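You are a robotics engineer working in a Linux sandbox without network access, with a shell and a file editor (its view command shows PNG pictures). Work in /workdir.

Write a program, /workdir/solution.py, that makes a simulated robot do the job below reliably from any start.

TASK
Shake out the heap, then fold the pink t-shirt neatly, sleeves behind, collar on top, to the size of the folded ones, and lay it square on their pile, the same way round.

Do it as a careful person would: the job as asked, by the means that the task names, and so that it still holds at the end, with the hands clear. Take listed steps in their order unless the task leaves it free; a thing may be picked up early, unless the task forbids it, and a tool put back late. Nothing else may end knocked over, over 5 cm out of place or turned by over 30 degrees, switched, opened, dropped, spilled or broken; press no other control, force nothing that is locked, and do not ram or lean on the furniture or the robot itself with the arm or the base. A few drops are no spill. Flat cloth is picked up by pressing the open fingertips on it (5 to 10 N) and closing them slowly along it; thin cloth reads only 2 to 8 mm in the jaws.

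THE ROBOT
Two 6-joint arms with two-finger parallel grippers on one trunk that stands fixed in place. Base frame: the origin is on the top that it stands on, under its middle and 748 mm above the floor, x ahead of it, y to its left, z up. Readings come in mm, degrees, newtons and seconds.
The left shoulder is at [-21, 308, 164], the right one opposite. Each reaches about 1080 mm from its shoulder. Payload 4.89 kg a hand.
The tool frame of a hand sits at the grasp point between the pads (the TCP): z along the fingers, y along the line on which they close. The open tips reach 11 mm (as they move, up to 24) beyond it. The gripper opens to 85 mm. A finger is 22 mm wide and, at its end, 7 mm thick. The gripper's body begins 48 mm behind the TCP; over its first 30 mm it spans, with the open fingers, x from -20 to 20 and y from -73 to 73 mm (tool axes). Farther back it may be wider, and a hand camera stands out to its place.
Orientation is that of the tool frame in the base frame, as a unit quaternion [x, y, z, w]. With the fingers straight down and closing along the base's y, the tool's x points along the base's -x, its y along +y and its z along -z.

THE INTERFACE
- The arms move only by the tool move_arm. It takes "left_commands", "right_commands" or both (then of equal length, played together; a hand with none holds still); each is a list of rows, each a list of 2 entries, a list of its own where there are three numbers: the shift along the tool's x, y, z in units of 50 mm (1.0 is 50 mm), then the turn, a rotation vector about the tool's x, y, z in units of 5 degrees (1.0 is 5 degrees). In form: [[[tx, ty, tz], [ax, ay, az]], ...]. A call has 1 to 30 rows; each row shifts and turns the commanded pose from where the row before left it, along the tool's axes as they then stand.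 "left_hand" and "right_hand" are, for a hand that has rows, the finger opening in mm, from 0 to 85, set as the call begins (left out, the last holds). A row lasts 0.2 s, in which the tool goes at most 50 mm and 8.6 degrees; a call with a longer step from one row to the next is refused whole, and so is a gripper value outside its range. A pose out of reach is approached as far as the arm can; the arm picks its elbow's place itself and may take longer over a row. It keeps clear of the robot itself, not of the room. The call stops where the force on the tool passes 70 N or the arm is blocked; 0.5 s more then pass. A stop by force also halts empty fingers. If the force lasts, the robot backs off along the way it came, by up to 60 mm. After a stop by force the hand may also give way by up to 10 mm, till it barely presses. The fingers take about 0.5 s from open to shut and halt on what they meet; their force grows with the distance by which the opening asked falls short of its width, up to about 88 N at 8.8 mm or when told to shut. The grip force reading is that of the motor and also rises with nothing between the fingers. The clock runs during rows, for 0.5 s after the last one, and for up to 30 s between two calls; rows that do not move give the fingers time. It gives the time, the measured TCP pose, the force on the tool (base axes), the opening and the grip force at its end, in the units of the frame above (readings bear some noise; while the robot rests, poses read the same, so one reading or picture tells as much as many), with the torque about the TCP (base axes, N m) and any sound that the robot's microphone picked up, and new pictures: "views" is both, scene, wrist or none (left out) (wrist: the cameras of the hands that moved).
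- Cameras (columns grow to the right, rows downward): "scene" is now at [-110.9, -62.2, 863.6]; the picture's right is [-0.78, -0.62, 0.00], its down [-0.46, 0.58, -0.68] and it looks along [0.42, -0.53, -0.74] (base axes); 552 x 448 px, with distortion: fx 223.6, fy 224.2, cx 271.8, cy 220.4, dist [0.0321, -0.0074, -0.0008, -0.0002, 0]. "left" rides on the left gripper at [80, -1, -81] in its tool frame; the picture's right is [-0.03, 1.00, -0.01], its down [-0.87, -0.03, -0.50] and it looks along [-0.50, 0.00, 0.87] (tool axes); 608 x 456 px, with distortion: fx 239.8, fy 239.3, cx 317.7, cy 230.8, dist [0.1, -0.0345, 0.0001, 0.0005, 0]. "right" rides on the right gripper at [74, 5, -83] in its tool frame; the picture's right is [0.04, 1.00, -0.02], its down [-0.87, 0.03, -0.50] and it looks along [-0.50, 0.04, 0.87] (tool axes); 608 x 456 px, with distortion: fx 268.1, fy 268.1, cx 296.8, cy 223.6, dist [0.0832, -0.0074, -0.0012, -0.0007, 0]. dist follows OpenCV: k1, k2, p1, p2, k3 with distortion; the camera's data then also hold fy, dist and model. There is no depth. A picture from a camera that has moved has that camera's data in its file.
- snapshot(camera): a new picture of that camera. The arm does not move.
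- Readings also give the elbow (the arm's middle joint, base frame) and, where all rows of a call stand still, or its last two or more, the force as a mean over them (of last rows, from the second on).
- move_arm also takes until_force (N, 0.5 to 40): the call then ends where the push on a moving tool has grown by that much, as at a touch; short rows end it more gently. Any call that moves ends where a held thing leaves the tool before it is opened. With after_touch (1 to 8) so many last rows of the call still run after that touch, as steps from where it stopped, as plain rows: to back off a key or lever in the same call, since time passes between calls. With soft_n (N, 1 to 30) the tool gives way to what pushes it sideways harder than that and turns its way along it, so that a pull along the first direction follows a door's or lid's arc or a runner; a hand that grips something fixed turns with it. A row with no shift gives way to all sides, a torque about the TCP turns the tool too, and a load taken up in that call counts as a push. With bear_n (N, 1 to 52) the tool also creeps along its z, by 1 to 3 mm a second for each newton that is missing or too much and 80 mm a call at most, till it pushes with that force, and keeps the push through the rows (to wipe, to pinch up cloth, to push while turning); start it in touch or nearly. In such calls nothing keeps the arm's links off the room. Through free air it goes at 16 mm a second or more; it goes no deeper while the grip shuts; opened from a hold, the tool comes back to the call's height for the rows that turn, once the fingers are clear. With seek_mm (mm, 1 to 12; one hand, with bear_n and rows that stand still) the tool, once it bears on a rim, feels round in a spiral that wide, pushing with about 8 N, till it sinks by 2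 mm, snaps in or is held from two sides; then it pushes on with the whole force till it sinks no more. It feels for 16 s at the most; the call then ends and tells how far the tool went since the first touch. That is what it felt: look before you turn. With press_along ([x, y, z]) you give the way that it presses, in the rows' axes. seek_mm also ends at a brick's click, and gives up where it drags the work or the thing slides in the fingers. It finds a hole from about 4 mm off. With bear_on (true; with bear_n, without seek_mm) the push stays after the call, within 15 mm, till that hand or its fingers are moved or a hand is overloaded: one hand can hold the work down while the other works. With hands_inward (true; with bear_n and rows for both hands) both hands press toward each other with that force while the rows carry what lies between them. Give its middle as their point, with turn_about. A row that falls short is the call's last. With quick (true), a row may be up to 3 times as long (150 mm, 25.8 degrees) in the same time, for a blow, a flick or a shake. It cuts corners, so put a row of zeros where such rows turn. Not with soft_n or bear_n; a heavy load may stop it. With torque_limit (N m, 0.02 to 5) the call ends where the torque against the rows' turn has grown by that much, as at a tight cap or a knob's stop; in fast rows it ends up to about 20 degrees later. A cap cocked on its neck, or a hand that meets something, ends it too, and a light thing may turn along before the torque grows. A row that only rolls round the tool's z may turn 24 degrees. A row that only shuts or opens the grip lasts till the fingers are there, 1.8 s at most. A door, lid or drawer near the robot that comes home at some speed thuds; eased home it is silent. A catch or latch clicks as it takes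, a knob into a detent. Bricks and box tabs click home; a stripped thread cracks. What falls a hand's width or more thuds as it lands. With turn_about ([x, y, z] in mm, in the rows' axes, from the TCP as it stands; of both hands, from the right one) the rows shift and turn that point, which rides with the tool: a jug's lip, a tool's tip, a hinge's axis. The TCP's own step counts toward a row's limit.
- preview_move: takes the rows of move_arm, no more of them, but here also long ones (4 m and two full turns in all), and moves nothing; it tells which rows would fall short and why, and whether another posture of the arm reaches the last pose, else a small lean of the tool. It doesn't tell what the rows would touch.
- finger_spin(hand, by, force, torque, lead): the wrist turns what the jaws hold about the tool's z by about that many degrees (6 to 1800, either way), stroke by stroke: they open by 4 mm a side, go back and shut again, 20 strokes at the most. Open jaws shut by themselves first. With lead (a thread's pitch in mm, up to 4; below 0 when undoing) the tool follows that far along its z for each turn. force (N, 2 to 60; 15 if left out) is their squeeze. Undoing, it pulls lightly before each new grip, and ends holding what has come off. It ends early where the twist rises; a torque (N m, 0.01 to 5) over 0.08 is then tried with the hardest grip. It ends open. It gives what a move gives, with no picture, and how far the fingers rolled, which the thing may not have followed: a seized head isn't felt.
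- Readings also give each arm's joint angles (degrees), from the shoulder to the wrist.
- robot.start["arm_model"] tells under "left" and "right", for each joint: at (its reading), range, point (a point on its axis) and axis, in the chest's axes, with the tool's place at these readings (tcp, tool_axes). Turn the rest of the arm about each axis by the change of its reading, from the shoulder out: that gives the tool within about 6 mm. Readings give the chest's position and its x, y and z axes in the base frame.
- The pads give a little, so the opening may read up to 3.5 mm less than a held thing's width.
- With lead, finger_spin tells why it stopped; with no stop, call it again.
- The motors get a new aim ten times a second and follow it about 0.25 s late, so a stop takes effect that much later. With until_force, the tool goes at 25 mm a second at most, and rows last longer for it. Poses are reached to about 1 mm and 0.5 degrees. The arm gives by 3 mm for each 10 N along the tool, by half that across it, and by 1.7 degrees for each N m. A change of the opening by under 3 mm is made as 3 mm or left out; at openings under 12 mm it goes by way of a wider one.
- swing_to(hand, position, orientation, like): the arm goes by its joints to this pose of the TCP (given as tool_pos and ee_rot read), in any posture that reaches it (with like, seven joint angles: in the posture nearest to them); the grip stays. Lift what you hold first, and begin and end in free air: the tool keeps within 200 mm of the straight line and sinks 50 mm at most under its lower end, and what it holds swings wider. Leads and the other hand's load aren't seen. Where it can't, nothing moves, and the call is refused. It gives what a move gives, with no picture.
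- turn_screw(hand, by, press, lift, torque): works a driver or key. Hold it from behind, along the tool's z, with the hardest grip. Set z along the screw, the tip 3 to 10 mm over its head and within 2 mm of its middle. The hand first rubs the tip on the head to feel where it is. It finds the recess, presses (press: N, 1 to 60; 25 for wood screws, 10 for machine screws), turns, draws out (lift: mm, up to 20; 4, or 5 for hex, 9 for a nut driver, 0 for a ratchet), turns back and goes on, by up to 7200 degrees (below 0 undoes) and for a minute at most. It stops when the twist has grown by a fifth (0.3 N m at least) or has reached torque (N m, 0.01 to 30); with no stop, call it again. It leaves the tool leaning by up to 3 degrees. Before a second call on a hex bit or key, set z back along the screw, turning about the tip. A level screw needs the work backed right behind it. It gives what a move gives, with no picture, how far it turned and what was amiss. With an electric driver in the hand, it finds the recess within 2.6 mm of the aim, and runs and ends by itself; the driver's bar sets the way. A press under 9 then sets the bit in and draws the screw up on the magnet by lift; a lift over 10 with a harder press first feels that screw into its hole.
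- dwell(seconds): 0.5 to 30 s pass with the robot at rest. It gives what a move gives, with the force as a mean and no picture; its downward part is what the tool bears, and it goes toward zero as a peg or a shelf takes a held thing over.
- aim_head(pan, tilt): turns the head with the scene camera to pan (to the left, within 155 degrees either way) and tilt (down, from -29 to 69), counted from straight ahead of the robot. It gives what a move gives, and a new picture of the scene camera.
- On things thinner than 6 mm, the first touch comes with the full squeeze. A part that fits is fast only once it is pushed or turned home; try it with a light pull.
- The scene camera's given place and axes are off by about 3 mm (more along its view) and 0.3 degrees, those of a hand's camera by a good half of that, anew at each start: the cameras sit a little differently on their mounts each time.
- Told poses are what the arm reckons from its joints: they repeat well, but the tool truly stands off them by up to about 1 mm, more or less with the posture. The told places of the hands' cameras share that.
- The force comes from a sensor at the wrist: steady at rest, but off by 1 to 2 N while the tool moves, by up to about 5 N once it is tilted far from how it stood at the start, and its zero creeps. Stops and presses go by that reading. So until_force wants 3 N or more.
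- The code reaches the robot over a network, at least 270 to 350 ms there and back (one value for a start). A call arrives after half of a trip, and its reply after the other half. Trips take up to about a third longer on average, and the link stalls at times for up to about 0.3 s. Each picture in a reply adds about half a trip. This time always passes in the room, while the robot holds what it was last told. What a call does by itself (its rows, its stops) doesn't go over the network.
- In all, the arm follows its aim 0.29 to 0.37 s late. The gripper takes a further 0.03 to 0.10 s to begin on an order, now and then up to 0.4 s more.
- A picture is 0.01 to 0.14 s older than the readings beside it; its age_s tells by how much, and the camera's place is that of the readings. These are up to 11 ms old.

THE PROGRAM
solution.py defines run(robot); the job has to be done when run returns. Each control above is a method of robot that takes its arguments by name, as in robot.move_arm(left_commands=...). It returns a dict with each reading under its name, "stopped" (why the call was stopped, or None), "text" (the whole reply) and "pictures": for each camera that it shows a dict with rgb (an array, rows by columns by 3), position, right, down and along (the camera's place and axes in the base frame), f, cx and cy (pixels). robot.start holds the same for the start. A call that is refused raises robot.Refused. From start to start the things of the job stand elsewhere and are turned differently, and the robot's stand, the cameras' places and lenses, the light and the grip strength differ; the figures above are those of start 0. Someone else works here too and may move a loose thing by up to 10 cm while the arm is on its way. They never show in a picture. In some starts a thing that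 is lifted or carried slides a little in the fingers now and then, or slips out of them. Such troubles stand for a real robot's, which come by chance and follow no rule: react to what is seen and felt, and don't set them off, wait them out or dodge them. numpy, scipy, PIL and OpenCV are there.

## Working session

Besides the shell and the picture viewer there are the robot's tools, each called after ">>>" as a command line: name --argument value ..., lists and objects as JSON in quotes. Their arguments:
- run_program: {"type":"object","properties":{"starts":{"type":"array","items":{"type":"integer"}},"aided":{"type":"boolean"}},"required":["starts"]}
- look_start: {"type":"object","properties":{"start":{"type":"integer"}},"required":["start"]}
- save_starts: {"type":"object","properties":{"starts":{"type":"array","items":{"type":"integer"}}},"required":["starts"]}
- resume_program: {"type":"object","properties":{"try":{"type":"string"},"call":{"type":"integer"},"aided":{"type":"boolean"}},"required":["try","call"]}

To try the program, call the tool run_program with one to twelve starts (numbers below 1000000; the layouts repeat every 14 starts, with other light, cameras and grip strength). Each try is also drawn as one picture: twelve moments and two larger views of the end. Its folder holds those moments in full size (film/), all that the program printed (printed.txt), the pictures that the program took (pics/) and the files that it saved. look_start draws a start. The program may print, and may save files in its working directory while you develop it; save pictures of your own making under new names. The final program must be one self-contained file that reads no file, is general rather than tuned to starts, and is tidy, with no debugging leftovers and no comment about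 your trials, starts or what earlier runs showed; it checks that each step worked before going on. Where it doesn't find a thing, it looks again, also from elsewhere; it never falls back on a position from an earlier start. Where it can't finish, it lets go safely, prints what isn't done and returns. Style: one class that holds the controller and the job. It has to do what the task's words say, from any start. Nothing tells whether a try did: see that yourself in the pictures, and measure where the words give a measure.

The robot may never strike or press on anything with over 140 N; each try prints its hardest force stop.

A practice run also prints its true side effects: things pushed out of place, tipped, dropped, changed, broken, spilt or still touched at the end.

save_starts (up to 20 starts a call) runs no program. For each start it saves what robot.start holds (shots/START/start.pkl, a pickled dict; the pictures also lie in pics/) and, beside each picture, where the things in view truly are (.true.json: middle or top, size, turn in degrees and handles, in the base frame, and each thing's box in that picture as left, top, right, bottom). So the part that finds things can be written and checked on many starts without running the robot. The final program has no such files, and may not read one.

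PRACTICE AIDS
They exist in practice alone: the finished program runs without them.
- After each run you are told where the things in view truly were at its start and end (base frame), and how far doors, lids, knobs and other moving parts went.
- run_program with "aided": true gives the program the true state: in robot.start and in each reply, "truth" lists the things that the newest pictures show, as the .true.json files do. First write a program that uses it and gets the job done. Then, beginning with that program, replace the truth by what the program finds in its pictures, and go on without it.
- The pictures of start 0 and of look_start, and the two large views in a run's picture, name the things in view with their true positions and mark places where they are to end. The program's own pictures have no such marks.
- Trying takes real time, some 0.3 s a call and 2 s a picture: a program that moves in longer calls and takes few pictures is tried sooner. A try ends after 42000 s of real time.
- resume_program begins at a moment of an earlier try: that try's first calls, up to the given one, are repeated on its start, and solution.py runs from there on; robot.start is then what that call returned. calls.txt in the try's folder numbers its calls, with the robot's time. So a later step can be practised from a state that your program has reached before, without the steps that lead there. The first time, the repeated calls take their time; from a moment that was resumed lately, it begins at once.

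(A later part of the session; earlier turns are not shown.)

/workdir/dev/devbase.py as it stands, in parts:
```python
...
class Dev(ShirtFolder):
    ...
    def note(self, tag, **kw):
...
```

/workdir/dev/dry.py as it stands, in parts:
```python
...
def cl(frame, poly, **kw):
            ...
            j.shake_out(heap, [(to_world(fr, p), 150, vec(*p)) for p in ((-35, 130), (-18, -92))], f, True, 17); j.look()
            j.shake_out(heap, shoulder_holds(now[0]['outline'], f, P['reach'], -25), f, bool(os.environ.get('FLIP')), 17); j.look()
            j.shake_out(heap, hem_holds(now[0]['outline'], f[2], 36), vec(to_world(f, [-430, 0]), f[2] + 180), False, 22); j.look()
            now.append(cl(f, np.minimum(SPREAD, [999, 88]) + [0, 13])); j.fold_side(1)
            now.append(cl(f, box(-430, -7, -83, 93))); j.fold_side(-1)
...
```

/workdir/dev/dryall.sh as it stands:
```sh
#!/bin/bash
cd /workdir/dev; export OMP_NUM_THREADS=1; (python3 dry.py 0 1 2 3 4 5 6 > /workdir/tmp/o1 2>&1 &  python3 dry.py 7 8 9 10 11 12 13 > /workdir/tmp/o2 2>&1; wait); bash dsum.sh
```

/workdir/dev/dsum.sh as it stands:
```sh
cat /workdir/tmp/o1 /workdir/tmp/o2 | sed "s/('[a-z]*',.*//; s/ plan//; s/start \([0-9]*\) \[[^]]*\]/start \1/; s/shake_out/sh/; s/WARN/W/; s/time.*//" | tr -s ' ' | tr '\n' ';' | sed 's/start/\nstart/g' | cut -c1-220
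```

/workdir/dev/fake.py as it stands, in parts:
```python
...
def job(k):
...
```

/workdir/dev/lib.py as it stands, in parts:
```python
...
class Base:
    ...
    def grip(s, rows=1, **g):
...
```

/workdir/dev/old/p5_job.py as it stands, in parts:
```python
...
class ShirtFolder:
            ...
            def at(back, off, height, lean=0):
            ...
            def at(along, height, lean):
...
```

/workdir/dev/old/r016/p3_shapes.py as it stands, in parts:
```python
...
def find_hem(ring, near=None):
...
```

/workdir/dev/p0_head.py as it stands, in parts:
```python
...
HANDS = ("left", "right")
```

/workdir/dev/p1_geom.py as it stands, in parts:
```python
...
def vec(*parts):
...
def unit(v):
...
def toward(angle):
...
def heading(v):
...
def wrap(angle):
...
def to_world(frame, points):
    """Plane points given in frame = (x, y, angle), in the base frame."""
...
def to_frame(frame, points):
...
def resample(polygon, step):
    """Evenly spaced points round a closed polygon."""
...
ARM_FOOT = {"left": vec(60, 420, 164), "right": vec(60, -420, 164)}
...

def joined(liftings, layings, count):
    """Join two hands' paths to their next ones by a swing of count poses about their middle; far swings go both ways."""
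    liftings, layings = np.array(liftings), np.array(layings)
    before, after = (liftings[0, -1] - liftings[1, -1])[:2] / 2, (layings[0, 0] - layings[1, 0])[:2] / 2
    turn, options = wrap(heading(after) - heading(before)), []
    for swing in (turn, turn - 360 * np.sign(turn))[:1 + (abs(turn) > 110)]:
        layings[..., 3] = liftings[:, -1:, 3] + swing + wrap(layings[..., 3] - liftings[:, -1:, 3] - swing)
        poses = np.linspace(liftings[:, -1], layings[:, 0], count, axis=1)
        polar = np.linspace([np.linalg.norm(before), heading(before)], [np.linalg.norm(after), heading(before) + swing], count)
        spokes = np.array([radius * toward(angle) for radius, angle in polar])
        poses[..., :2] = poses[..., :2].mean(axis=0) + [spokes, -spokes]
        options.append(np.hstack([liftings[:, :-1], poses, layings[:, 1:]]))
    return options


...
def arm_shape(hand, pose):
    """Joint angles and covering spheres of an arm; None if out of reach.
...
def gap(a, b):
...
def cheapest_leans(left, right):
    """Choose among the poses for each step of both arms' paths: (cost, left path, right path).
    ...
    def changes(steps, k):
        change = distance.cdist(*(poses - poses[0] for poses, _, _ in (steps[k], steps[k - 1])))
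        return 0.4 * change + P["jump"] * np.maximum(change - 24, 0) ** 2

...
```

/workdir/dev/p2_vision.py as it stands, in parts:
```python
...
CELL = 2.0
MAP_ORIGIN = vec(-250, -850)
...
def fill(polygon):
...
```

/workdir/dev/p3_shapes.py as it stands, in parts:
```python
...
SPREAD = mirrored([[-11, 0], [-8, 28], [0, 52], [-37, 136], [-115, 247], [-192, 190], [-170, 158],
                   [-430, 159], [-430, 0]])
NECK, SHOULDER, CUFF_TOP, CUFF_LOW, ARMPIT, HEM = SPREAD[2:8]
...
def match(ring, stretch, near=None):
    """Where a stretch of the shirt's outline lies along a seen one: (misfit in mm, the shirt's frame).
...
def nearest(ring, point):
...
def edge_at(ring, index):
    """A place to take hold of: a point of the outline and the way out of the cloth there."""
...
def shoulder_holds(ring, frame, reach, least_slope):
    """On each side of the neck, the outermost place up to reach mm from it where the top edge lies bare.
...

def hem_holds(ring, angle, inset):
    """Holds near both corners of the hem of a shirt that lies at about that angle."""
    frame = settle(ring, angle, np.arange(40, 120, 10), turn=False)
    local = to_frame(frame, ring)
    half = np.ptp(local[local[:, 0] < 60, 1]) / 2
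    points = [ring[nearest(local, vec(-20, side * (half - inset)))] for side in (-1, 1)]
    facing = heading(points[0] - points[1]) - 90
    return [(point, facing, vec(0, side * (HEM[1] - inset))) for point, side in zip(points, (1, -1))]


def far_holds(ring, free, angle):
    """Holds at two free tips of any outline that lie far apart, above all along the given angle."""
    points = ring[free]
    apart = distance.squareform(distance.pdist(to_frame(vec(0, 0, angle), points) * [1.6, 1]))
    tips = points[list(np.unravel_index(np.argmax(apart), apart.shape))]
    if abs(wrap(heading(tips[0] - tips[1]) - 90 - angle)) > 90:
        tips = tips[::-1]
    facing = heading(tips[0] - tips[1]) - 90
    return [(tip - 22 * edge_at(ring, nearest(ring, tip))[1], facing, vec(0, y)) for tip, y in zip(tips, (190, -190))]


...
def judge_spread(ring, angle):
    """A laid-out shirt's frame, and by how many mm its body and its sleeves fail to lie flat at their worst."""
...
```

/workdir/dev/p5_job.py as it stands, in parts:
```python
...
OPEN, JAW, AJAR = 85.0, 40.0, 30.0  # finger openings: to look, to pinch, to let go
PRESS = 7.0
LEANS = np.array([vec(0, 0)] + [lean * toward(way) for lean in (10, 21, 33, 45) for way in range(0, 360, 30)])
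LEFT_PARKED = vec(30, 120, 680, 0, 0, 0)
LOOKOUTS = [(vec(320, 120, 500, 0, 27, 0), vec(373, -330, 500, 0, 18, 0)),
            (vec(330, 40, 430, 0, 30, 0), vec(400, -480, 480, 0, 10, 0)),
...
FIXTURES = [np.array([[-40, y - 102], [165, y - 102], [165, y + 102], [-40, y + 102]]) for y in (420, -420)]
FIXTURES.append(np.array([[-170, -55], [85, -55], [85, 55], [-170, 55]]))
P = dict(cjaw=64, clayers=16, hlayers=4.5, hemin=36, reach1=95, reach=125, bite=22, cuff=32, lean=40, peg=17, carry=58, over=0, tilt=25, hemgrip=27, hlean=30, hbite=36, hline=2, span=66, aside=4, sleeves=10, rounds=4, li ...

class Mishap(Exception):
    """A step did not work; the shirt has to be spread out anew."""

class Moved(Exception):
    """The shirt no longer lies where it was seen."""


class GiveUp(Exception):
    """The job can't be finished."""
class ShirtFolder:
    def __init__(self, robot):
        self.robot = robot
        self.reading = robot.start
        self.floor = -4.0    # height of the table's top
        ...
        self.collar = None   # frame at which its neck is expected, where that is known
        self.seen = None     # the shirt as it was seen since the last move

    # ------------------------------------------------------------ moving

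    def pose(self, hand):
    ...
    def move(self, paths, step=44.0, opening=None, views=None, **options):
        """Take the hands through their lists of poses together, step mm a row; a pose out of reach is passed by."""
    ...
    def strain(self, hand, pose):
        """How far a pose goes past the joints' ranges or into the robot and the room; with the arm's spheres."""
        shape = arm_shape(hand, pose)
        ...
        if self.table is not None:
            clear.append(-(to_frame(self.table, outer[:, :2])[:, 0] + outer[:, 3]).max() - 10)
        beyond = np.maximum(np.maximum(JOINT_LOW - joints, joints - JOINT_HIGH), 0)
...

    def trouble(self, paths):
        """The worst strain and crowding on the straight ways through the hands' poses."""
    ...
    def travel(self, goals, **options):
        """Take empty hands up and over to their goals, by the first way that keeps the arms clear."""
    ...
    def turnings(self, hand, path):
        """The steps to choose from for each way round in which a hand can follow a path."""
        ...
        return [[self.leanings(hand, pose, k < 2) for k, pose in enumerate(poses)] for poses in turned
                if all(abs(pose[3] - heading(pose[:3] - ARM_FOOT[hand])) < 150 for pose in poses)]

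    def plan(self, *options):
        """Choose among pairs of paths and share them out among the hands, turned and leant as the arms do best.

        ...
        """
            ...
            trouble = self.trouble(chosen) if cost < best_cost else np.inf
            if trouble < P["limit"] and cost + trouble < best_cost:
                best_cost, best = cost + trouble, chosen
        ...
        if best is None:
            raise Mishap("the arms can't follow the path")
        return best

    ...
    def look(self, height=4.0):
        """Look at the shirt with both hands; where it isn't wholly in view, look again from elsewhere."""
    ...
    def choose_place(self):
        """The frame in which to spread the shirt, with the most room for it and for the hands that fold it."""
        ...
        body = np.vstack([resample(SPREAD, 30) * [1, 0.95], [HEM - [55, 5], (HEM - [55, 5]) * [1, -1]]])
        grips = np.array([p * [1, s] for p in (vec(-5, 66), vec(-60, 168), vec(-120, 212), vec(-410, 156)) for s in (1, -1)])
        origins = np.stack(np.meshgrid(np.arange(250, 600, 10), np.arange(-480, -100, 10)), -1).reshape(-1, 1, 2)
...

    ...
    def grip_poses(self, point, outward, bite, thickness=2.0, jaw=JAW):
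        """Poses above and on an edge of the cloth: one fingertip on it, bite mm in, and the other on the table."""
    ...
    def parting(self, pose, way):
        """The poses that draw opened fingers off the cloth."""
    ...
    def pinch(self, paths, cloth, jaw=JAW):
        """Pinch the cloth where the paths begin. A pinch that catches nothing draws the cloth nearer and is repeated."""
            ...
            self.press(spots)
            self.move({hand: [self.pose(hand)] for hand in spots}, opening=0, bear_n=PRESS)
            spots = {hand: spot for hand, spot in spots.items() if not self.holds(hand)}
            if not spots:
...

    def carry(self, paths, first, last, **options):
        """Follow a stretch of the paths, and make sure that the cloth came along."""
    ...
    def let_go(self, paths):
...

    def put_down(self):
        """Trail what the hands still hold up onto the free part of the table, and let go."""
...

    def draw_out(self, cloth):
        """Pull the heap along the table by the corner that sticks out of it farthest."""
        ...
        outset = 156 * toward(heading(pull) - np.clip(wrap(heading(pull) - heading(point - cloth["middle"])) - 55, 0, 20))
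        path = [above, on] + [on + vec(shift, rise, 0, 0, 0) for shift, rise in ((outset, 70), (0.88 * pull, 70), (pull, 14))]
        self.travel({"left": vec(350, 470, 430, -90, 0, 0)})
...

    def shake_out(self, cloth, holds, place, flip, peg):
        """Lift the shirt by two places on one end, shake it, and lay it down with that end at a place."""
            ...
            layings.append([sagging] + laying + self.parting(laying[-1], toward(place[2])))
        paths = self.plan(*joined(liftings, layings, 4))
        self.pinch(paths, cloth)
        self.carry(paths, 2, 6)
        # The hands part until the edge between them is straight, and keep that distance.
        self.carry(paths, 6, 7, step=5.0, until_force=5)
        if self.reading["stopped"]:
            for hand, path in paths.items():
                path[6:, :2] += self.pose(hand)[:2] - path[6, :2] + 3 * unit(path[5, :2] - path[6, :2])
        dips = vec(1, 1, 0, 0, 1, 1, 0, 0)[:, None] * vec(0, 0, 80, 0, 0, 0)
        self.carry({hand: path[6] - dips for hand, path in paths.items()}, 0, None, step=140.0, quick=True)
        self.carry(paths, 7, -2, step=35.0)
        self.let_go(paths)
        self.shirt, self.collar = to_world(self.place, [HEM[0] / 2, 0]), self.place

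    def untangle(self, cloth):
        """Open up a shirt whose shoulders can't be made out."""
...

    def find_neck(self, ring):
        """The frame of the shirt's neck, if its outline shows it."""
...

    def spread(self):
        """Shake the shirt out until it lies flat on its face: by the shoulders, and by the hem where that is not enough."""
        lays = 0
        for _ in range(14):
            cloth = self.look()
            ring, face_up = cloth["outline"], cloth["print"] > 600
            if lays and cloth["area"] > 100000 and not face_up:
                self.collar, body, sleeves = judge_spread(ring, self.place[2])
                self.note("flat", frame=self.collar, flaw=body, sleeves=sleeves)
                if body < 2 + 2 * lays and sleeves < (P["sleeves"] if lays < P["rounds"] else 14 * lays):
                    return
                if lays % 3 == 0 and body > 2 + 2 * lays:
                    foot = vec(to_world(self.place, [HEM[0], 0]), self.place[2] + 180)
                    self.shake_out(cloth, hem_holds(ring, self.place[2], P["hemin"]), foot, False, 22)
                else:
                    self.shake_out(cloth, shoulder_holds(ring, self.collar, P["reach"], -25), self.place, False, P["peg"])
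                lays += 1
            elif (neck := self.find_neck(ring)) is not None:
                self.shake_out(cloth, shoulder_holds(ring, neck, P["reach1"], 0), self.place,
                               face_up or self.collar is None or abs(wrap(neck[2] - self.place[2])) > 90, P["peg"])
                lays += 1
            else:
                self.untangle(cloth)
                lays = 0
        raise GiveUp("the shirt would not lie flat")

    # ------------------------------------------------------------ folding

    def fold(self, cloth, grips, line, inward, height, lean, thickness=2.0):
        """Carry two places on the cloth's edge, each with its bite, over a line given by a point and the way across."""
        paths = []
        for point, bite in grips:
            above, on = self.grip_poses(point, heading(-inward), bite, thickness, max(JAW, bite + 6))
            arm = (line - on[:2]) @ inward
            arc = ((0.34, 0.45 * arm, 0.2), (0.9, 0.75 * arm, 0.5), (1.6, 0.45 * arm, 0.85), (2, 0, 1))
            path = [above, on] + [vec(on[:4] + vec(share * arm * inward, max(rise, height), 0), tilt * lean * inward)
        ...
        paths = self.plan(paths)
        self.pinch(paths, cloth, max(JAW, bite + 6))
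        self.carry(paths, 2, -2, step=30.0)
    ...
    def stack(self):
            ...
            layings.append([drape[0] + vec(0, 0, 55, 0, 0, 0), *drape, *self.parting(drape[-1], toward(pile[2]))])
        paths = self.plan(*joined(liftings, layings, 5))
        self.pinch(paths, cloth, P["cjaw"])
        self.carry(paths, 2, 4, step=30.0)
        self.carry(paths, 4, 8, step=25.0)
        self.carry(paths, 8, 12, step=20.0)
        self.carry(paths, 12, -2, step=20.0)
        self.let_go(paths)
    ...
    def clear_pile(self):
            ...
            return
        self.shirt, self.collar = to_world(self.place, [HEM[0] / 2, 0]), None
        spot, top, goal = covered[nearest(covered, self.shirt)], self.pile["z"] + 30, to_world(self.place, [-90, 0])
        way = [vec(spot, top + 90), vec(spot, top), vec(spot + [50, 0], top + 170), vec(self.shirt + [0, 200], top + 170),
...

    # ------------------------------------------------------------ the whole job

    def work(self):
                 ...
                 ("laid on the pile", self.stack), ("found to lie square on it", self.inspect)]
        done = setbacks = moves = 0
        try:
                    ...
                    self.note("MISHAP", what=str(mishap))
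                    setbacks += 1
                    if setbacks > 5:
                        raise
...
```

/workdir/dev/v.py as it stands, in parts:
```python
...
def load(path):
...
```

```bash
cd /workdir/dev && python3 - <<'E'
def sub(s,a,b,new):
    i=s.index(a); j=s.index(b,i); return s[:i]+new+s[j:]
def rep(s,a,b):
    assert s.count(a)==1,(s.count(a),a); return s.replace(a,b)
s=open('p1_geom.py').read(); s=rep(s,'P["jump"]','0.3'); open('p1_geom.py','w').write(s)

s=open('p3_shapes.py').read()
s=sub(s,'def hem_holds','def far_holds','''def find_hem(ring):
    """Match the hem with both its corners."""
    return match(ring, np.array([HEM + [110, 0], HEM, HEM * [1, -1], (HEM + [110, 0]) * [1, -1]]))


def hem_holds(ring, frame):
    """Holds near both corners of the hem; their places on the shirt count from the hem's middle."""
    local, inset = to_frame(frame, ring), 36
    across = local[(local[:, 0] < HEM[0] + 60) & (np.abs(local[:, 1]) < HEM[1] + 20), 1]
    points = [ring[nearest(local, vec(HEM[0] - 20, y))] for y in (across.min() + inset, across.max() - inset)]
    facing = heading(points[0] - points[1]) - 90
    return [(point, facing, vec(0, side * (HEM[1] - inset))) for point, side in zip(points, (1, -1))]


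''')
s=sub(s,'def far_holds','    if abs(wrap(heading(tips','''def far_holds(ring, points, angle):
    """Holds at the two of these points of an outline that lie farthest apart, above all along the given angle."""
    apart = distance.squareform(distance.pdist(to_frame(vec(0, 0, angle), points) * [1.6, 1]))
    tips = points[list(np.unravel_index(np.argmax(apart), apart.shape))]
''')
open('p3_shapes.py','w').write(s)

s=open('p5_job.py').read()
s=rep(s,'reach=125','reach=128'); s=rep(s,', sleeves=10, rounds=4, limit=600, jump=0.3)',', stage=44)'); s=rep(s,'P["limit"]','600')
s=rep(s,'''class Moved(Exception):''','''class NoWay(Mishap):
    """The arms can't follow a path; nothing has moved."""


class Moved(Exception):''')
s=rep(s,'''raise Mishap("the arms can't follow the path")''','''raise NoWay("the arms can't follow the path")''')
s=rep(s,'''LOOKOUTS =''','''LEFT_ASIDE = vec(350, 470, 430, -90, 0, 0)
LOOKOUTS =''')
s=rep(s,'''[[-170, -55], [85, -55], [85, 55], [-170, 55]]''','''[[-170, -55], [50, -55], [80, -25], [80, 25], [50, 55], [-170, 55]]''')
s=rep(s,'''        self.seen = None     # the shirt as it was seen since the last move
''','''        self.seen = None     # the shirt as it was seen since the last move
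        self.setbacks = 0
''')
s=rep(s,'clear.append(-(to_frame(self.table, outer[:, :2])[:, 0] + outer[:, 3]).max() - 10)','clear.append(-5 * (to_frame(self.table, outer[:, :2])[:, 0] + outer[:, 3] + 8).max())')
s=rep(s,'vec(-5, 66), vec(-60, 168), vec(-120, 212)','vec(-5, 66), vec(-60, 168), vec(-120, 218)')
s=rep(s,'''            self.move({hand: [self.pose(hand)] for hand in spots}, opening=0, bear_n=PRESS)
''','''            # Closing fingers grow longer, so wide ones close in two goes.
            for opening in (P["stage"], 0) if jaw > P["stage"] + 8 else (0,):
                self.move({hand: [self.pose(hand)] for hand in spots}, opening=opening, bear_n=PRESS)
''')
s=rep(s,'''    def put_down(self):''','''    def trail(self, cloth, grip, stops, jaw=JAW):
        """Pinch the cloth with the right hand, draw it through these places and let go."""
        path = grip + [vec(stop, grip[1][3:]) for stop in stops]
        paths = self.plan([path + self.parting(path[-1], unit((stops[-1] - stops[-2])[:2]))])
        self.pinch(paths, cloth, jaw)
        self.carry(paths, 2, -2, step=35.0)
        self.let_go(paths)
        self.shirt, self.collar = to_world(self.place, [HEM[0] / 2, 0]), None

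    def runway(self):
        """Places through which a hanging shirt is laid down at full length on the free part of the table."""
        return [vec(to_world(self.place, [x, 0]), self.floor + height)
                for x, height in ((-300, 540), (-420, 500), (-290, 330), (-50, 60), (80, 14))]

    def put_down(self):''')
s=sub(s,'''        path = [above, on] + [on + vec(shift, rise''','''    def shake_out''','''        self.travel({"left": LEFT_ASIDE})
        self.trail(cloth, [above, on], on[:3] + [vec(outset, 70), vec(0.88 * pull, 70), vec(pull, 14)])
        self.shirt = on[:2] + pull - 230 * unit(pull)

    def free_edge(self, cloth):
        """The points of the cloth's outline that a hand can get at."""
        ring = cloth["outline"]
        clearance = ndimage.map_coordinates(self.clearance(), ((ring - MAP_ORIGIN) / CELL).T, order=0)
        local = to_frame(self.table, ring)
        free = (clearance > 50) & (local[:, 0] < -DOOR_ROOM) & (local[:, 1] > 30)
        free &= distance.cdist(ring, [foot[:2] for foot in ARM_FOOT.values()]).min(axis=1) > 240
        if free.sum() < 20:
            raise GiveUp("the shirt lies where the hands can't get at it")
        return ring[free]

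    def hang(self, cloth):
        """Let the shirt hang from its left end and lay it down; what hung lowest then lies farthest to the left."""
        ring, points = cloth["outline"], self.free_edge(cloth)
        point, outward = edge_at(ring, nearest(ring, points[np.argmin(points @ toward(self.place[2]))]))
        self.travel({"left": LEFT_ASIDE})
        self.trail(cloth, self.grip_poses(point, heading(outward), 32), [vec(point, 250)] + self.runway())

''')
s=rep(s,'''        self.shirt, self.collar = to_world(self.place, [HEM[0] / 2, 0]), self.place
''','''        self.shirt, self.collar = to_world(place, [HEM[0] / 2, 0]), place
''')
s=sub(s,'    def untangle(self, cloth):','    def find_neck','''    def shake_by_tips(self, cloth):
        holds = far_holds(cloth["outline"], self.free_edge(cloth), self.place[2])
        if np.linalg.norm(holds[0][0] - holds[1][0]) < 250:
            raise NoWay("the shirt is too bunched up for two hands")
        self.shake_out(cloth, holds, self.place, False, JAW / 2)
        self.collar = None

    def shake_by_hem(self, cloth, neck, face_up):
        """Shake the shirt by its hem; it is turned over if that is needed and the arms can swing so far."""
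        swing = abs(wrap(self.place[2] + 180 * face_up - neck[2]))
        foot = vec(to_world(self.place, [HEM[0], 0]), self.place[2] + 180)
        self.shake_out(cloth, hem_holds(cloth["outline"], neck), foot, face_up != (swing > 120), 22)
        self.collar = self.place

    def shake_by_shoulders(self, cloth, neck, face_up, wide):
        """Shake the shirt by its shoulders and lay it on its face; after a far swing, square to the robot."""
        place = self.place
        if abs(wrap(place[2] + 180 * face_up - neck[2])) > 130:
            place = vec(to_world(place, [HEM[0] / 2, 0]) + [0, HEM[0] / 2], -90)
        holds = shoulder_holds(cloth["outline"], neck, *((P["reach"], -25) if wide else (P["reach1"], 0)))
        self.shake_out(cloth, holds, place, face_up, P["peg"])

''')
s=sub(s,'    def spread(self):','    # ------------------------------------------------------------ folding','''    def spread(self):
        """Shake the shirt out until it lies flat on its face: by the shoulders, and by the hem where that is not enough."""
        openers = itertools.cycle([self.hang] * 2 + [self.shake_by_tips] * 2)
        lays = 0  # how often in a row it has been laid down by a known end
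        for attempt in range(24):
            cloth = self.look()
            ring, face_up = cloth["outline"], cloth["print"] > 600
            try:
                if 0 < lays < 9 and cloth["area"] > 100000 and not face_up:
                    self.collar, body, sleeves = judge_spread(ring, self.collar[2])
                    self.note("flat", frame=self.collar, flaw=body, sleeves=sleeves)
                    flat = body < 2 + 2 * lays
                    if flat and sleeves < 9 * lays and abs(wrap(self.collar[2] - self.place[2])) < 12:
                        return
                    if flat or lays % 3:
                        self.shake_by_shoulders(cloth, self.collar, False, wide=True)
                    else:
                        self.shake_by_hem(cloth, self.collar, False)
                elif lays < 5 and (neck := self.find_neck(ring)) is not None:
                    laid = self.collar is not None and abs(wrap(neck[2] - self.place[2])) < 90
                    self.shake_by_shoulders(cloth, neck, face_up or not laid, wide=False)
                elif attempt and not lays and (hem := find_hem(ring))[0] < 11.5:
                    self.note("hem", misfit=hem[0])
                    self.shake_by_hem(cloth, hem[1], face_up)
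                else:
                    heaped = attempt == 0 and cloth["area"] < 50000 and cloth["middle"][1] < -150
                    (self.draw_out if heaped else next(openers))(cloth)
            except NoWay:
                self.hang(cloth)
            lays = 0 if self.collar is None else lays + 1
        raise GiveUp("the shirt would not lie flat")

''')
s=rep(s,'PRESS = 7.0\n','PRESS = 7.0\nDOOR_ROOM = 80.0  # an upright hand keeps this far from the table\'s far edge\n')
s=rep(s,'''        for point, bite in grips:
            above, on = self.grip_poses(point, heading(-inward), bite, thickness, max(JAW, bite + 6))
''','''        for point, bite in grips:
            cramped = max(to_frame(self.table, point + (bite - jaw / 2) * inward)[0] + DOOR_ROOM, 0)
            above, on = self.grip_poses(point - cramped * toward(self.table[2]), heading(-inward), bite, thickness, jaw)
''')
s=rep(s,'''        paths = []
        for point, bite in grips:''','''        paths, jaw = [], max(JAW, grips[0][1] + 6)
        for point, bite in grips:''')
s=rep(s,'self.pinch(paths, cloth, max(JAW, bite + 6))','self.pinch(paths, cloth, jaw)')
s=rep(s,'''        self.pinch(paths, cloth, P["cjaw"])
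''','''        self.pinch(paths, cloth, P["cjaw"])
        if self.setbacks < 3 and min(self.reading[f"{hand}_finger_gap"] for hand in HANDS) < 4.5:
            raise Mishap("a pinch did not catch all the layers")
''')
s=sub(s,'''        self.shirt, self.collar = to_world(self.place, [HEM[0] / 2, 0]), None
        spot, top, goal''','''
    # ------------------------------------------------------------ the whole job''','''        on = vec(covered[nearest(covered, self.shirt)], self.pile["z"] + 30, 90, 0, 0)
        self.trail(dict(cloth, confirmed=True), [on + vec(0, 0, 90, 0, 0, 0), on], [on[:3] + [60, 0, 190]] + self.runway(), AJAR)
''')
s=rep(s,'done = setbacks = moves = 0','done = moves = 0'); s=rep(s,'                    setbacks += 1\n                    if setbacks > 5:','                    self.setbacks += 1\n                    if self.setbacks > 5:')
open('p5_job.py','w').write(s)

s=open('dry.py').read()
s=sub(s,"            j.shake_out(heap, shoulder_holds","            now.append(cl(f, np.minimum","""            j.shake_by_shoulders(now[0], f, False, True); j.look()
            j.shake_by_shoulders(now[0], f, True, False); j.look()
            j.shake_by_shoulders(cl(j.collar, SPREAD), j.collar, False, True); j.look()
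            j.shake_by_hem(now[0], f, False); j.look(); j.hang(now[0]); j.look(); j.shake_by_tips(cl(f, np.array([[80, 0], [-200, 60], [-420, 0], [-200, -60.]]))); j.collar = f
            now[0] = cl(f, SPREAD * [1, 0.96])
""")
open('dry.py','w').write(s)
E
sed -i 's/cut -c1-220/cut -c1-420/' dsum.sh; timeout 570 ./dryall.sh | sed 's/draw_out/d/; s/trail/t/g; s/ W \([a-z_]*\) [a-z_]*/ W \1/g'
```

```text
start 0 [ 330. -220. -108.]; t 0/0; sh 84/10; sh 42/6; sh inf/0; MISHAP the arms can't follow the path ['<module>', 'shake_by_shoulders', 'sh', 'plan']; ;
start 1 [ 340. -220. -105.]; t 0/0; sh 77/9; sh 41/5; sh inf/0; MISHAP the arms can't follow the path ['<module>', 'shake_by_shoulders', 'sh', 'plan']; ;
start 2 [ 320. -220. -111.]; t 3/1; sh 86/10; sh 65/7; sh inf/0; MISHAP the arms can't follow the path ['<module>', 'shake_by_shoulders', 'sh', 'plan']; ;
start 3 [ 350. -260. -114.]; t 0/0; sh 89/7; sh 49/7; sh inf/0; MISHAP the arms can't follow the path ['<module>', 'shake_by_shoulders', 'sh', 'plan']; ;
start 4 [ 330. -230. -105.]; t 0/0; sh 71/8; sh 52/7; sh inf/0; MISHAP the arms can't follow the path ['<module>', 'shake_by_shoulders', 'sh', 'plan']; ;
start 5 [ 340. -200. -108.]; t 0/0; sh 86/10; sh 30/1; sh inf/0; MISHAP the arms can't follow the path ['<module>', 'shake_by_shoulders', 'sh', 'plan']; ;
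start 6 [ 380. -320. -108.]; t 0/0; sh 107/7; sh 98/8; sh inf/0; MISHAP the arms can't follow the path ['<module>', 'shake_by_shoulders', 'sh', 'plan']; ;
start 7 [ 340. -230. -105.]; t 0/0; sh 74/8; sh 49/7; sh inf/0; MISHAP the arms can't follow the path ['<module>', 'shake_by_shoulders', 'sh', 'plan']; ;
start 8 [ 390. -290. -105.]; t 0/0; sh 77/7; sh 55/9; sh inf/0; MISHAP the arms can't follow the path ['<module>', 'shake_by_shoulders', 'sh', 'plan']; ;
start 9 [ 330. -220. -108.]; t 0/0; sh 84/10; sh 42/6; sh inf/0; MISHAP the arms can't follow the path ['<module>', 'shake_by_shoulders', 'sh', 'plan']; ;
start 10 [ 340. -240. -105.]; t 0/0; sh 71/8; sh 50/6; sh inf/0; MISHAP the arms can't follow the path ['<module>', 'shake_by_shoulders', 'sh', 'plan']; ;
start 11 [ 300. -240. -96.]; t 20/7; sh 53/4; sh 97/6; sh inf/0; MISHAP the arms can't follow the path ['<module>', 'shake_by_shoulders', 'sh', 'plan']; ;
start 12 [ 320. -240. -102.]; t 0/0; sh 60/5; sh 41/4; sh inf/0; MISHAP the arms can't follow the path ['<module>', 'shake_by_shoulders', 'sh', 'plan']; ;
start 13 [ 310. -220. -120.]; t 0/0; sh 102/9; sh 37/5; sh inf/0; MISHAP the arms can't follow the path ['<module>', 'shake_by_shoulders', 'sh', 'plan']; ;
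```

```bash
cd /workdir/dev && cat > dr.py <<'E'
from fake import *
def cl(frame, poly, **kw):
    ring = resample(to_world(frame, poly), CELL); return dict(dict(outline=ring, middle=ring.mean(0), whole=True, area=1.3e5, print=0, mask=fill(ring), confirmed=True), **kw)
j, heap = job(int(sys.argv[1])); j.place = f = j.choose_place(); c = cl(f, SPREAD); j.shirt = c['middle']; j.pink_in = lambda *a: c; j.pictures = lambda: []; j.look()
def plan(*options):
    for o, paths in enumerate(options):
        for a, b in (paths, paths[::-1]):
            L, R = j.turnings("left", a), j.turnings("right", b); print(o, len(L), len(R))
            for pair in itertools.product(L, R):
                cost, l, r = cheapest_leans(*pair); t = j.trouble(dict(left=l, right=r)); print('   ', round(cost), round(t), l[0, :4], r[0, :4])
                if cost < 4000:
                    for p, q in zip(l, r):
                        (s1, A), (s2, B) = j.strain('left', p), j.strain('right', q); print('      ', p.round().astype(int), q.round().astype(int), round(s1), round(s2), round(gap(A, B)))
    raise SystemExit
j.plan = plan; j.shake_by_shoulders(c, f, True, False)
E
python3 dr.py 0
```

```text
0 1 1
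    155 1080 [ 472.5 -228.9  116.   -15.7] [ 209.4 -143.5  116.   159.7]
       [ 473 -229  116  -16    0    0] [ 209 -143  116  160    0    0] 0 0 57
       [ 473 -229    0  -16   -1   -2] [ 209 -143    0  160   -1   -2] 0 0 57
       [ 489 -171  250  -16    0    0] [230 -87 250 160 -10  -2] 0 0 71
       [ 414 -206  325  -70    6    8] [330  51 325 106 -14 -15] 0 0 26
       [ 305 -134  399 -125   -8    6] [463  83 399  53   8 -19] 0 0 44
       [ 263   26  474 -180  -10    0] [530  26 474   0   5  -9] 0 0 80
       [ 257   26  474 -180  -10    0] [536  26 474   0   5  -9] 0 0 90
       [ 257  266  384 -180   -9   -5] [536 266 384   0   0 -21] 0 0 82
       [ 257  176  307 -180   -9   -5] [536 176 307   0   0   0] 0 0 78
       [ 257  -54   49 -180   -9   -5] [536 -54  49   0   0   0] 0 0 78
       [ 257 -184   10 -180    0    0] [ 536 -184   10    0    0    0] 0 0 60
       [ 257 -209   25 -180    0    0] [ 536 -209   25    0    0    0] 0 0 60
       [ 257 -229  125 -180    0    0] [ 536 -229  125    0    0    0] 0 0 60
0 0 1
1 1 0
1 1 1
    123 1021 [ 209.4 -143.5  116.  -200.3] [ 472.5 -228.9  116.   -15.7]
       [ 209 -143  116 -200    0    0] [ 473 -229  116  -16    0    0] 0 0 57
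       [ 209 -143    0 -200   -1   -2] [ 473 -229    0  -16   -1   -2] 0 0 57
       [ 230  -87  250 -200   -6    8] [ 489 -171  250  -16    0    0] 0 0 70
       [ 281 -178  325 -134   -6   20] [462  23 325  50   0   0] 0 0 39
       [ 439 -148  399  -67    6    8] [329  97 399 115 -12 -17] 0 0 37
       [530  26 474   0   0   0] [263  26 474 180  -9  -5] 0 0 67
       [536  26 474   0   0   0] [257  26 474 180  -9  -5] 0 0 78
       [536 266 384   0   0   0] [257 266 384 180   0   0] 0 0 55
       [536 176 307   0   0   0] [257 176 307 180   0   0] 0 0 60
       [536 -54  49   0  10   0] [257 -54  49 180   0   0] 0 0 81
       [ 536 -184   10    0   10    0] [ 257 -184   10  180    0    0] 0 0 81
       [ 536 -209   25    0   10    0] [ 257 -209   25  180    0    0] 0 0 81
       [ 536 -229  125    0   10    0] [ 257 -229  125  180    0    0] 0 0 81
```

```bash
cd /workdir/dev && cat > ed.py <<'E'
class Ed:
    def __init__(s,f): s.f=f; s.s=open(f).read()
    def rep(s,a,b,n=1):
        assert s.s.count(a)==n,(s.s.count(a),a); s.s=s.s.replace(a,b); return s
    def sub(s,a,b,new):
        i=s.s.index(a); j=s.s.index(b,i); s.s=s.s[:i]+new+s.s[j:]; return s
    def save(s): open(s.f,'w').write(s.s)
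E
python3 - <<'E'
from ed import Ed
e=Ed('p1_geom.py').rep('def joined(liftings, layings, count):','def joined(liftings, layings):').rep("by a swing of count poses about","by a swing about")
e.rep("        poses = np.linspace(liftings[:, -1]","        count = max(2 + int(abs(swing) / 22), 4)\n        poses = np.linspace(liftings[:, -1]").save()
e=Ed('p5_job.py').rep('joined(liftings, layings, 4)','joined(liftings, layings)').rep('joined(liftings, layings, 5)','joined(liftings, layings)')
e.rep('self.carry(paths, 2, 6)','self.carry(paths, 2, -7)').rep('self.carry(paths, 6, 7, step','self.carry(paths, -7, -6, step')
e.rep('path[6:, :2] += self.pose(hand)[:2] - path[6, :2] + 3 * unit(path[5, :2] - path[6, :2])','path[-7:, :2] += self.pose(hand)[:2] - path[-7, :2] + 3 * unit(path[-8, :2] - path[-7, :2])')
e.rep('path[6] - dips','path[-7] - dips').rep('self.carry(paths, 7, -2, step=35.0)','self.carry(paths, -6, -2, step=35.0)')
e.rep('self.carry(paths, 4, 8, step=25.0)','self.carry(paths, 4, -10, step=25.0)').rep('self.carry(paths, 8, 12, step=20.0)','self.carry(paths, -10, -6, step=20.0)').rep('self.carry(paths, 12, -2, step=20.0)','self.carry(paths, -6, -2, step=20.0)').save()
E
timeout 570 ./dryall.sh | sed 's/draw_out/d/; s/trail/t/g; s/ W \([a-z_]*\) [a-z_]*/ W \1/g'
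```

```text
start 0 [ 330. -220. -108.]; t 0/0; sh 88/10; sh 42/6; sh inf/0; MISHAP the arms can't follow the path ['<module>', 'shake_by_shoulders', 'sh', 'plan']; ;
start 1 [ 340. -220. -105.]; t 0/0; sh 81/9; sh 41/5; sh inf/0; MISHAP the arms can't follow the path ['<module>', 'shake_by_shoulders', 'sh', 'plan']; ;
start 2 [ 320. -220. -111.]; t 3/1; sh 94/10; sh 65/7; sh inf/0; MISHAP the arms can't follow the path ['<module>', 'shake_by_shoulders', 'sh', 'plan']; ;
start 3 [ 350. -260. -114.]; t 0/0; sh 97/7; sh 49/7; sh inf/0; MISHAP the arms can't follow the path ['<module>', 'shake_by_shoulders', 'sh', 'plan']; ;
start 4 [ 330. -230. -105.]; t 0/0; sh 76/8; sh 52/7; sh inf/0; MISHAP the arms can't follow the path ['<module>', 'shake_by_shoulders', 'sh', 'plan']; ;
start 5 [ 340. -200. -108.]; t 0/0; sh 90/10; sh 30/1; sh inf/0; MISHAP the arms can't follow the path ['<module>', 'shake_by_shoulders', 'sh', 'plan']; ;
start 6 [ 380. -320. -108.]; t 0/0; sh 111/7; sh 98/8; sh inf/0; MISHAP the arms can't follow the path ['<module>', 'shake_by_shoulders', 'sh', 'plan']; ;
start 7 [ 340. -230. -105.]; t 0/0; sh 78/8; sh 49/7; sh inf/0; MISHAP the arms can't follow the path ['<module>', 'shake_by_shoulders', 'sh', 'plan']; ;
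start 8 [ 390. -290. -105.]; t 0/0; sh 80/7; sh 55/9; sh inf/0; MISHAP the arms can't follow the path ['<module>', 'shake_by_shoulders', 'sh', 'plan']; ;
start 9 [ 330. -220. -108.]; t 0/0; sh 88/10; sh 42/6; sh inf/0; MISHAP the arms can't follow the path ['<module>', 'shake_by_shoulders', 'sh', 'plan']; ;
start 10 [ 340. -240. -105.]; t 0/0; sh 75/8; sh 50/6; sh inf/0; MISHAP the arms can't follow the path ['<module>', 'shake_by_shoulders', 'sh', 'plan']; ;
start 11 [ 300. -240. -96.]; t 20/7; sh 57/4; sh 97/6; sh inf/0; MISHAP the arms can't follow the path ['<module>', 'shake_by_shoulders', 'sh', 'plan']; ;
start 12 [ 320. -240. -102.]; t 0/0; sh 64/5; sh 41/4; sh inf/0; MISHAP the arms can't follow the path ['<module>', 'shake_by_shoulders', 'sh', 'plan']; ;
start 13 [ 310. -220. -120.]; t 0/0; sh 111/9; sh 37/5; sh inf/0; MISHAP the arms can't follow the path ['<module>', 'shake_by_shoulders', 'sh', 'plan']; ;
```

```bash
cd /workdir/dev && python3 - <<'E'
from ed import Ed
Ed('dr.py').sub("                if cost < 4000:","    raise SystemExit","""                for k in range(len(l)-1):
                  for s in (0,.25,.5,.75):
                    p,q=l[k]+s*(l[k+1]-l[k]),r[k]+s*(r[k+1]-r[k])
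                    (s1, A), (s2, B) = j.strain('left', p), j.strain('right', q)
                    if s1+s2>10 or gap(A,B)<15: print('      ',k,s, p.round().astype(int), q.round().astype(int), round(s1), round(s2), round(gap(A, B)), arm_shape('left',p)[0], arm_shape('right',q)[0])
""").save()
E
python3 dr.py 0
```

```text
0 1 1
    364 1056 [ 472.5 -228.9  116.   -15.7] [ 209.4 -143.5  116.   159.7]
       5 0.25 [ 389 -199  341  -82   11    7] [360  67 341  95   1 -20] 0 0 -32 [ 46.1  28.3  52.   77.3  77.3 -36.7] [ 36.9  -1.2  94.  104.5  73.5 -56.2]
       5 0.5 [ 378 -194  348  -88    2    9] [373  72 348  90   9 -20] 0 0 -78 [ 48.6  21.7  62.1  89.2  82.8 -38.6] [ 33.9   3.3  87.1  94.6  68.  -55.1]
       5 0.75 [ 368 -189  355  -93   -7   11] [386  77 355  85  17 -21] 0 0 -27 [ 51.5  16.4  70.9 100.3  89.  -41.1] [ 31.5   8.4  79.6  84.   63.3 -54.3]
0 0 1
1 1 0
1 1 1
    395 1087 [ 209.4 -143.5  116.  -200.3] [ 472.5 -228.9  116.   -15.7]
       7 0.25 [ 369 -181  368  -95   -2   29] [388  85 368  87  19 -18] 0 0 -64 [ 43.8   8.2  85.  115.3  71.3 -47.6] [ 32.9  12.   72.3  77.8  65.1 -55.6]
       7 0.5 [ 382 -176  373  -90    7   26] [378  89 373  92  11 -15] 0 0 -48 [ 40.7  12.4  76.3 101.1  65.8 -46.8] [ 36.6   9.5  74.4  83.5  71.2 -55.4]
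       7 0.75 [ 394 -172  379  -85   16   24] [367  93 379  97   4 -12] 0 0 -45 [ 38.   17.9  66.3  86.2  61.4 -46.6] [ 40.7   7.6  76.1  88.5  78.1 -55.7]
```

```bash
cd /workdir/dev && python3 - <<'E'
from ed import Ed
Ed('p5_job.py').rep("ARM_FOOT[hand])) < 150 for pose","ARM_FOOT[hand])) < 190 for pose").save()
E
python3 dr.py 0 | cut -c1-170 | awk '/^      /{n++; if(n>4) next} !/^      /{n=0} {print}'; python3 -c "
import pickle; s=pickle.load(open('/workdir/shots/1/start.pkl','rb')); m=s['arm_model']['left']; print([j['range'] for j in (m['joints'] if 'joints' in m else m)])"
```

```text
0 1 1
    364 1056 [ 472.5 -228.9  116.   -15.7] [ 209.4 -143.5  116.   159.7]
       5 0.25 [ 389 -199  341  -82   11    7] [360  67 341  95   1 -20] 0 0 -32 [ 46.1  28.3  52.   77.3  77.3 -36.7] [ 36.9  -1.2  94.  104.5  73.5 -56.2]
       5 0.5 [ 378 -194  348  -88    2    9] [373  72 348  90   9 -20] 0 0 -78 [ 48.6  21.7  62.1  89.2  82.8 -38.6] [ 33.9   3.3  87.1  94.6  68.  -55.1]
       5 0.75 [ 368 -189  355  -93   -7   11] [386  77 355  85  17 -21] 0 0 -27 [ 51.5  16.4  70.9 100.3  89.  -41.1] [ 31.5   8.4  79.6  84.   63.3 -54.3]
0 1 1
    45 6 [ 209.4 -143.5  116.   -20.3] [ 472.5 -228.9  116.   164.3]
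1 1 1
    46 5 [ 472.5 -228.9  116.  -195.7] [ 209.4 -143.5  116.   -20.3]
1 1 1
    395 1087 [ 209.4 -143.5  116.  -200.3] [ 472.5 -228.9  116.   -15.7]
       7 0.25 [ 369 -181  368  -95   -2   29] [388  85 368  87  19 -18] 0 0 -64 [ 43.8   8.2  85.  115.3  71.3 -47.6] [ 32.9  12.   72.3  77.8  65.1 -55.6]
       7 0.5 [ 382 -176  373  -90    7   26] [378  89 373  92  11 -15] 0 0 -48 [ 40.7  12.4  76.3 101.1  65.8 -46.8] [ 36.6   9.5  74.4  83.5  71.2 -55.4]
       7 0.75 [ 394 -172  379  -85   16   24] [367  93 379  97   4 -12] 0 0 -45 [ 38.   17.9  66.3  86.2  61.4 -46.6] [ 40.7   7.6  76.1  88.5  78.1 -55.7]Traceback (most recent call last):
  File "<string>", line 2, in <module>
    import pickle; s=pickle.load(open('/workdir/shots/1/start.pkl','rb')); m=s['arm_model']['left']; print([j['range'] for j in (m['joints'] if 'joints' in m else m)])
                                                                                                            ~^^^^^^^^^
TypeError: string indices must be integers, not 'str'
```

```bash
cd /workdir/dev && cp p5_job.py /workdir/tmp/p5_keep.py && sed -i 's/neck\[2\])) > 130:/neck[2])) > P["askew"]:/; s/, stage=44)/, stage=44, askew=200)/' p5_job.py && timeout 575 ./dryall.sh | sed 's/draw_out/d/; s/trail/t/g; s/ W \([a-z_]*\) [a-z_]*/ W \1/g'
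```

```text
start 0 [ 330. -220. -108.]; t 0/0; sh 88/10; sh 42/6; sh 42/6; sh 42/6; sh 7/3; t 106/42; W pinch 0 25 ; sh 155/47; W carry 1 30 ; W let_go 0 22 ; fold 11/0; fold 0/0; fold 92/7; stack 192/7; MISHAP a pinch did not catch all the layers ['<module>', 'stack']; ;
start 1 [ 340. -220. -105.]; t 0/0; sh 81/9; sh 41/5; sh 44/7; sh 41/5; sh 8/3; t 30/0; sh 174/85; W let_go 0 18 ; fold 11/0; fold 0/0; fold 94/7; stack 400/9; MISHAP a pinch did not catch all the layers ['<module>', 'stack']; ;
start 2 [ 320. -220. -111.]; t 3/1; sh 94/10; sh 65/7; sh 76/7; sh 65/7; sh 6/3; t 39/0; sh 167/42; W carry 5 29 ; W let_go 0 26 ; fold 11/0; fold 0/0; fold 95/6; stack 419/10; MISHAP a pinch did not catch all the layers ['<module>', 'stack']; ;
start 3 [ 350. -260. -114.]; t 0/0; sh 97/7; sh 49/7; sh 50/8; sh 49/7; sh 8/3; t 28/0; sh 180/60; W let_go 0 21 ; fold 11/0; fold 0/0; fold 97/8; stack 165/6; MISHAP a pinch did not catch all the layers ['<module>', 'stack']; ;
start 4 [ 330. -230. -105.]; t 0/0; sh 76/8; sh 52/7; sh 57/10; sh 52/7; sh 10/4; t 10/0; sh 208/75; W let_go 0 19 ; W travel 0 27 ; fold 11/0; fold 0/0; fold 95/8; stack 381/31; MISHAP a pinch did not catch all the layers ['<module>', 'stack']; ;
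start 5 [ 340. -200. -108.]; t 0/0; sh 90/10; sh 30/1; sh 32/1; sh 30/1; sh 5/3; t 30/0; sh 108/40; W let_go 0 23 ; fold 11/0; fold 0/0; fold 95/6; stack 388/10; MISHAP a pinch did not catch all the layers ['<module>', 'stack']; ;
start 6 [ 380. -320. -108.]; t 0/0; sh 111/7; sh 98/8; sh 114/10; sh 98/8; sh 31/7; t 10/0; sh 279/47; W let_go 0 23 ; W travel 0 28 ; fold 10/0; fold 0/0; fold 254/9; stack 134/2; MISHAP a pinch did not catch all the layers ['<module>', 'stack']; ;
start 7 [ 340. -230. -105.]; t 0/0; sh 78/8; sh 49/7; sh 50/9; sh 49/7; sh 10/4; t 28/0; sh 121/10; W let_go 0 28 ; W travel 0 28 ; fold 11/0; fold 0/0; fold 92/8; stack 367/41; MISHAP a pinch did not catch all the layers ['<module>', 'stack']; ;
start 8 [ 390. -290. -105.]; t 0/0; sh 80/7; sh 55/9; sh 67/9; sh 55/9; sh 27/6; t 10/0; sh 168/18; W let_go 0 25 ; fold 11/0; fold 0/0; fold 137/9; stack 191/7; MISHAP a pinch did not catch all the layers ['<module>', 'stack']; ;
start 9 [ 330. -220. -108.]; t 0/0; sh 88/10; sh 42/6; sh 45/6; sh 42/6; sh 7/3; t 106/42; W pinch 0 25 ; sh 155/47; W carry 1 30 ; W let_go 0 22 ; fold 11/0; fold 0/0; fold 92/7; stack 311/13; MISHAP a pinch did not catch all the layers ['<module>', 'stack']; ;
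start 10 [ 340. -240. -105.]; t 0/0; sh 75/8; sh 50/6; sh 61/11; W let_go 0 26 ; sh 50/6; sh 12/5; t 10/0; sh 144/11; W let_go 0 26 ; fold 11/0; fold 0/0; fold 96/8; stack 184/7; MISHAP a pinch did not catch all the layers ['<module>', 'stack']; ;
start 11 [ 300. -240. -96.]; t 20/7; sh 57/4; sh 97/6; sh 171/11; W let_go 0 26 ; sh 97/6; sh 41/9; t 21/0; sh 464/102; W carry 11 36 ; W let_go 0 20 ; W travel 0 20 ; fold 11/0; fold 25/0; fold 244/95; W pinch 3 15 ; W press 3 27 ; W pinch 3 27 ; W carry 2 42 ; stack 496/29; MISHAP a pinch did not catch all the layers ['<module>', 'stack']; ;
start 12 [ 320. -240. -102.]; t 0/0; sh 64/5; sh 41/4; sh 71/11; W let_go 0 27 ; sh 41/4; sh 16/7; t 10/0; sh 253/35; W let_go 0 23 ; fold 11/0; fold 0/0; fold 98/8; stack 404/75; MISHAP a pinch did not catch all the layers ['<module>', 'stack']; ;
start 13 [ 310. -220. -120.]; t 0/0; sh 111/9; sh 37/5; sh 47/7; sh 37/5; sh 3/1; t 42/0; sh 162/69; W let_go 0 20 ; fold 12/0; fold 0/0; fold 88/5; stack 207/9; MISHAP a pinch did not catch all the layers ['<module>', 'stack']; ;
```

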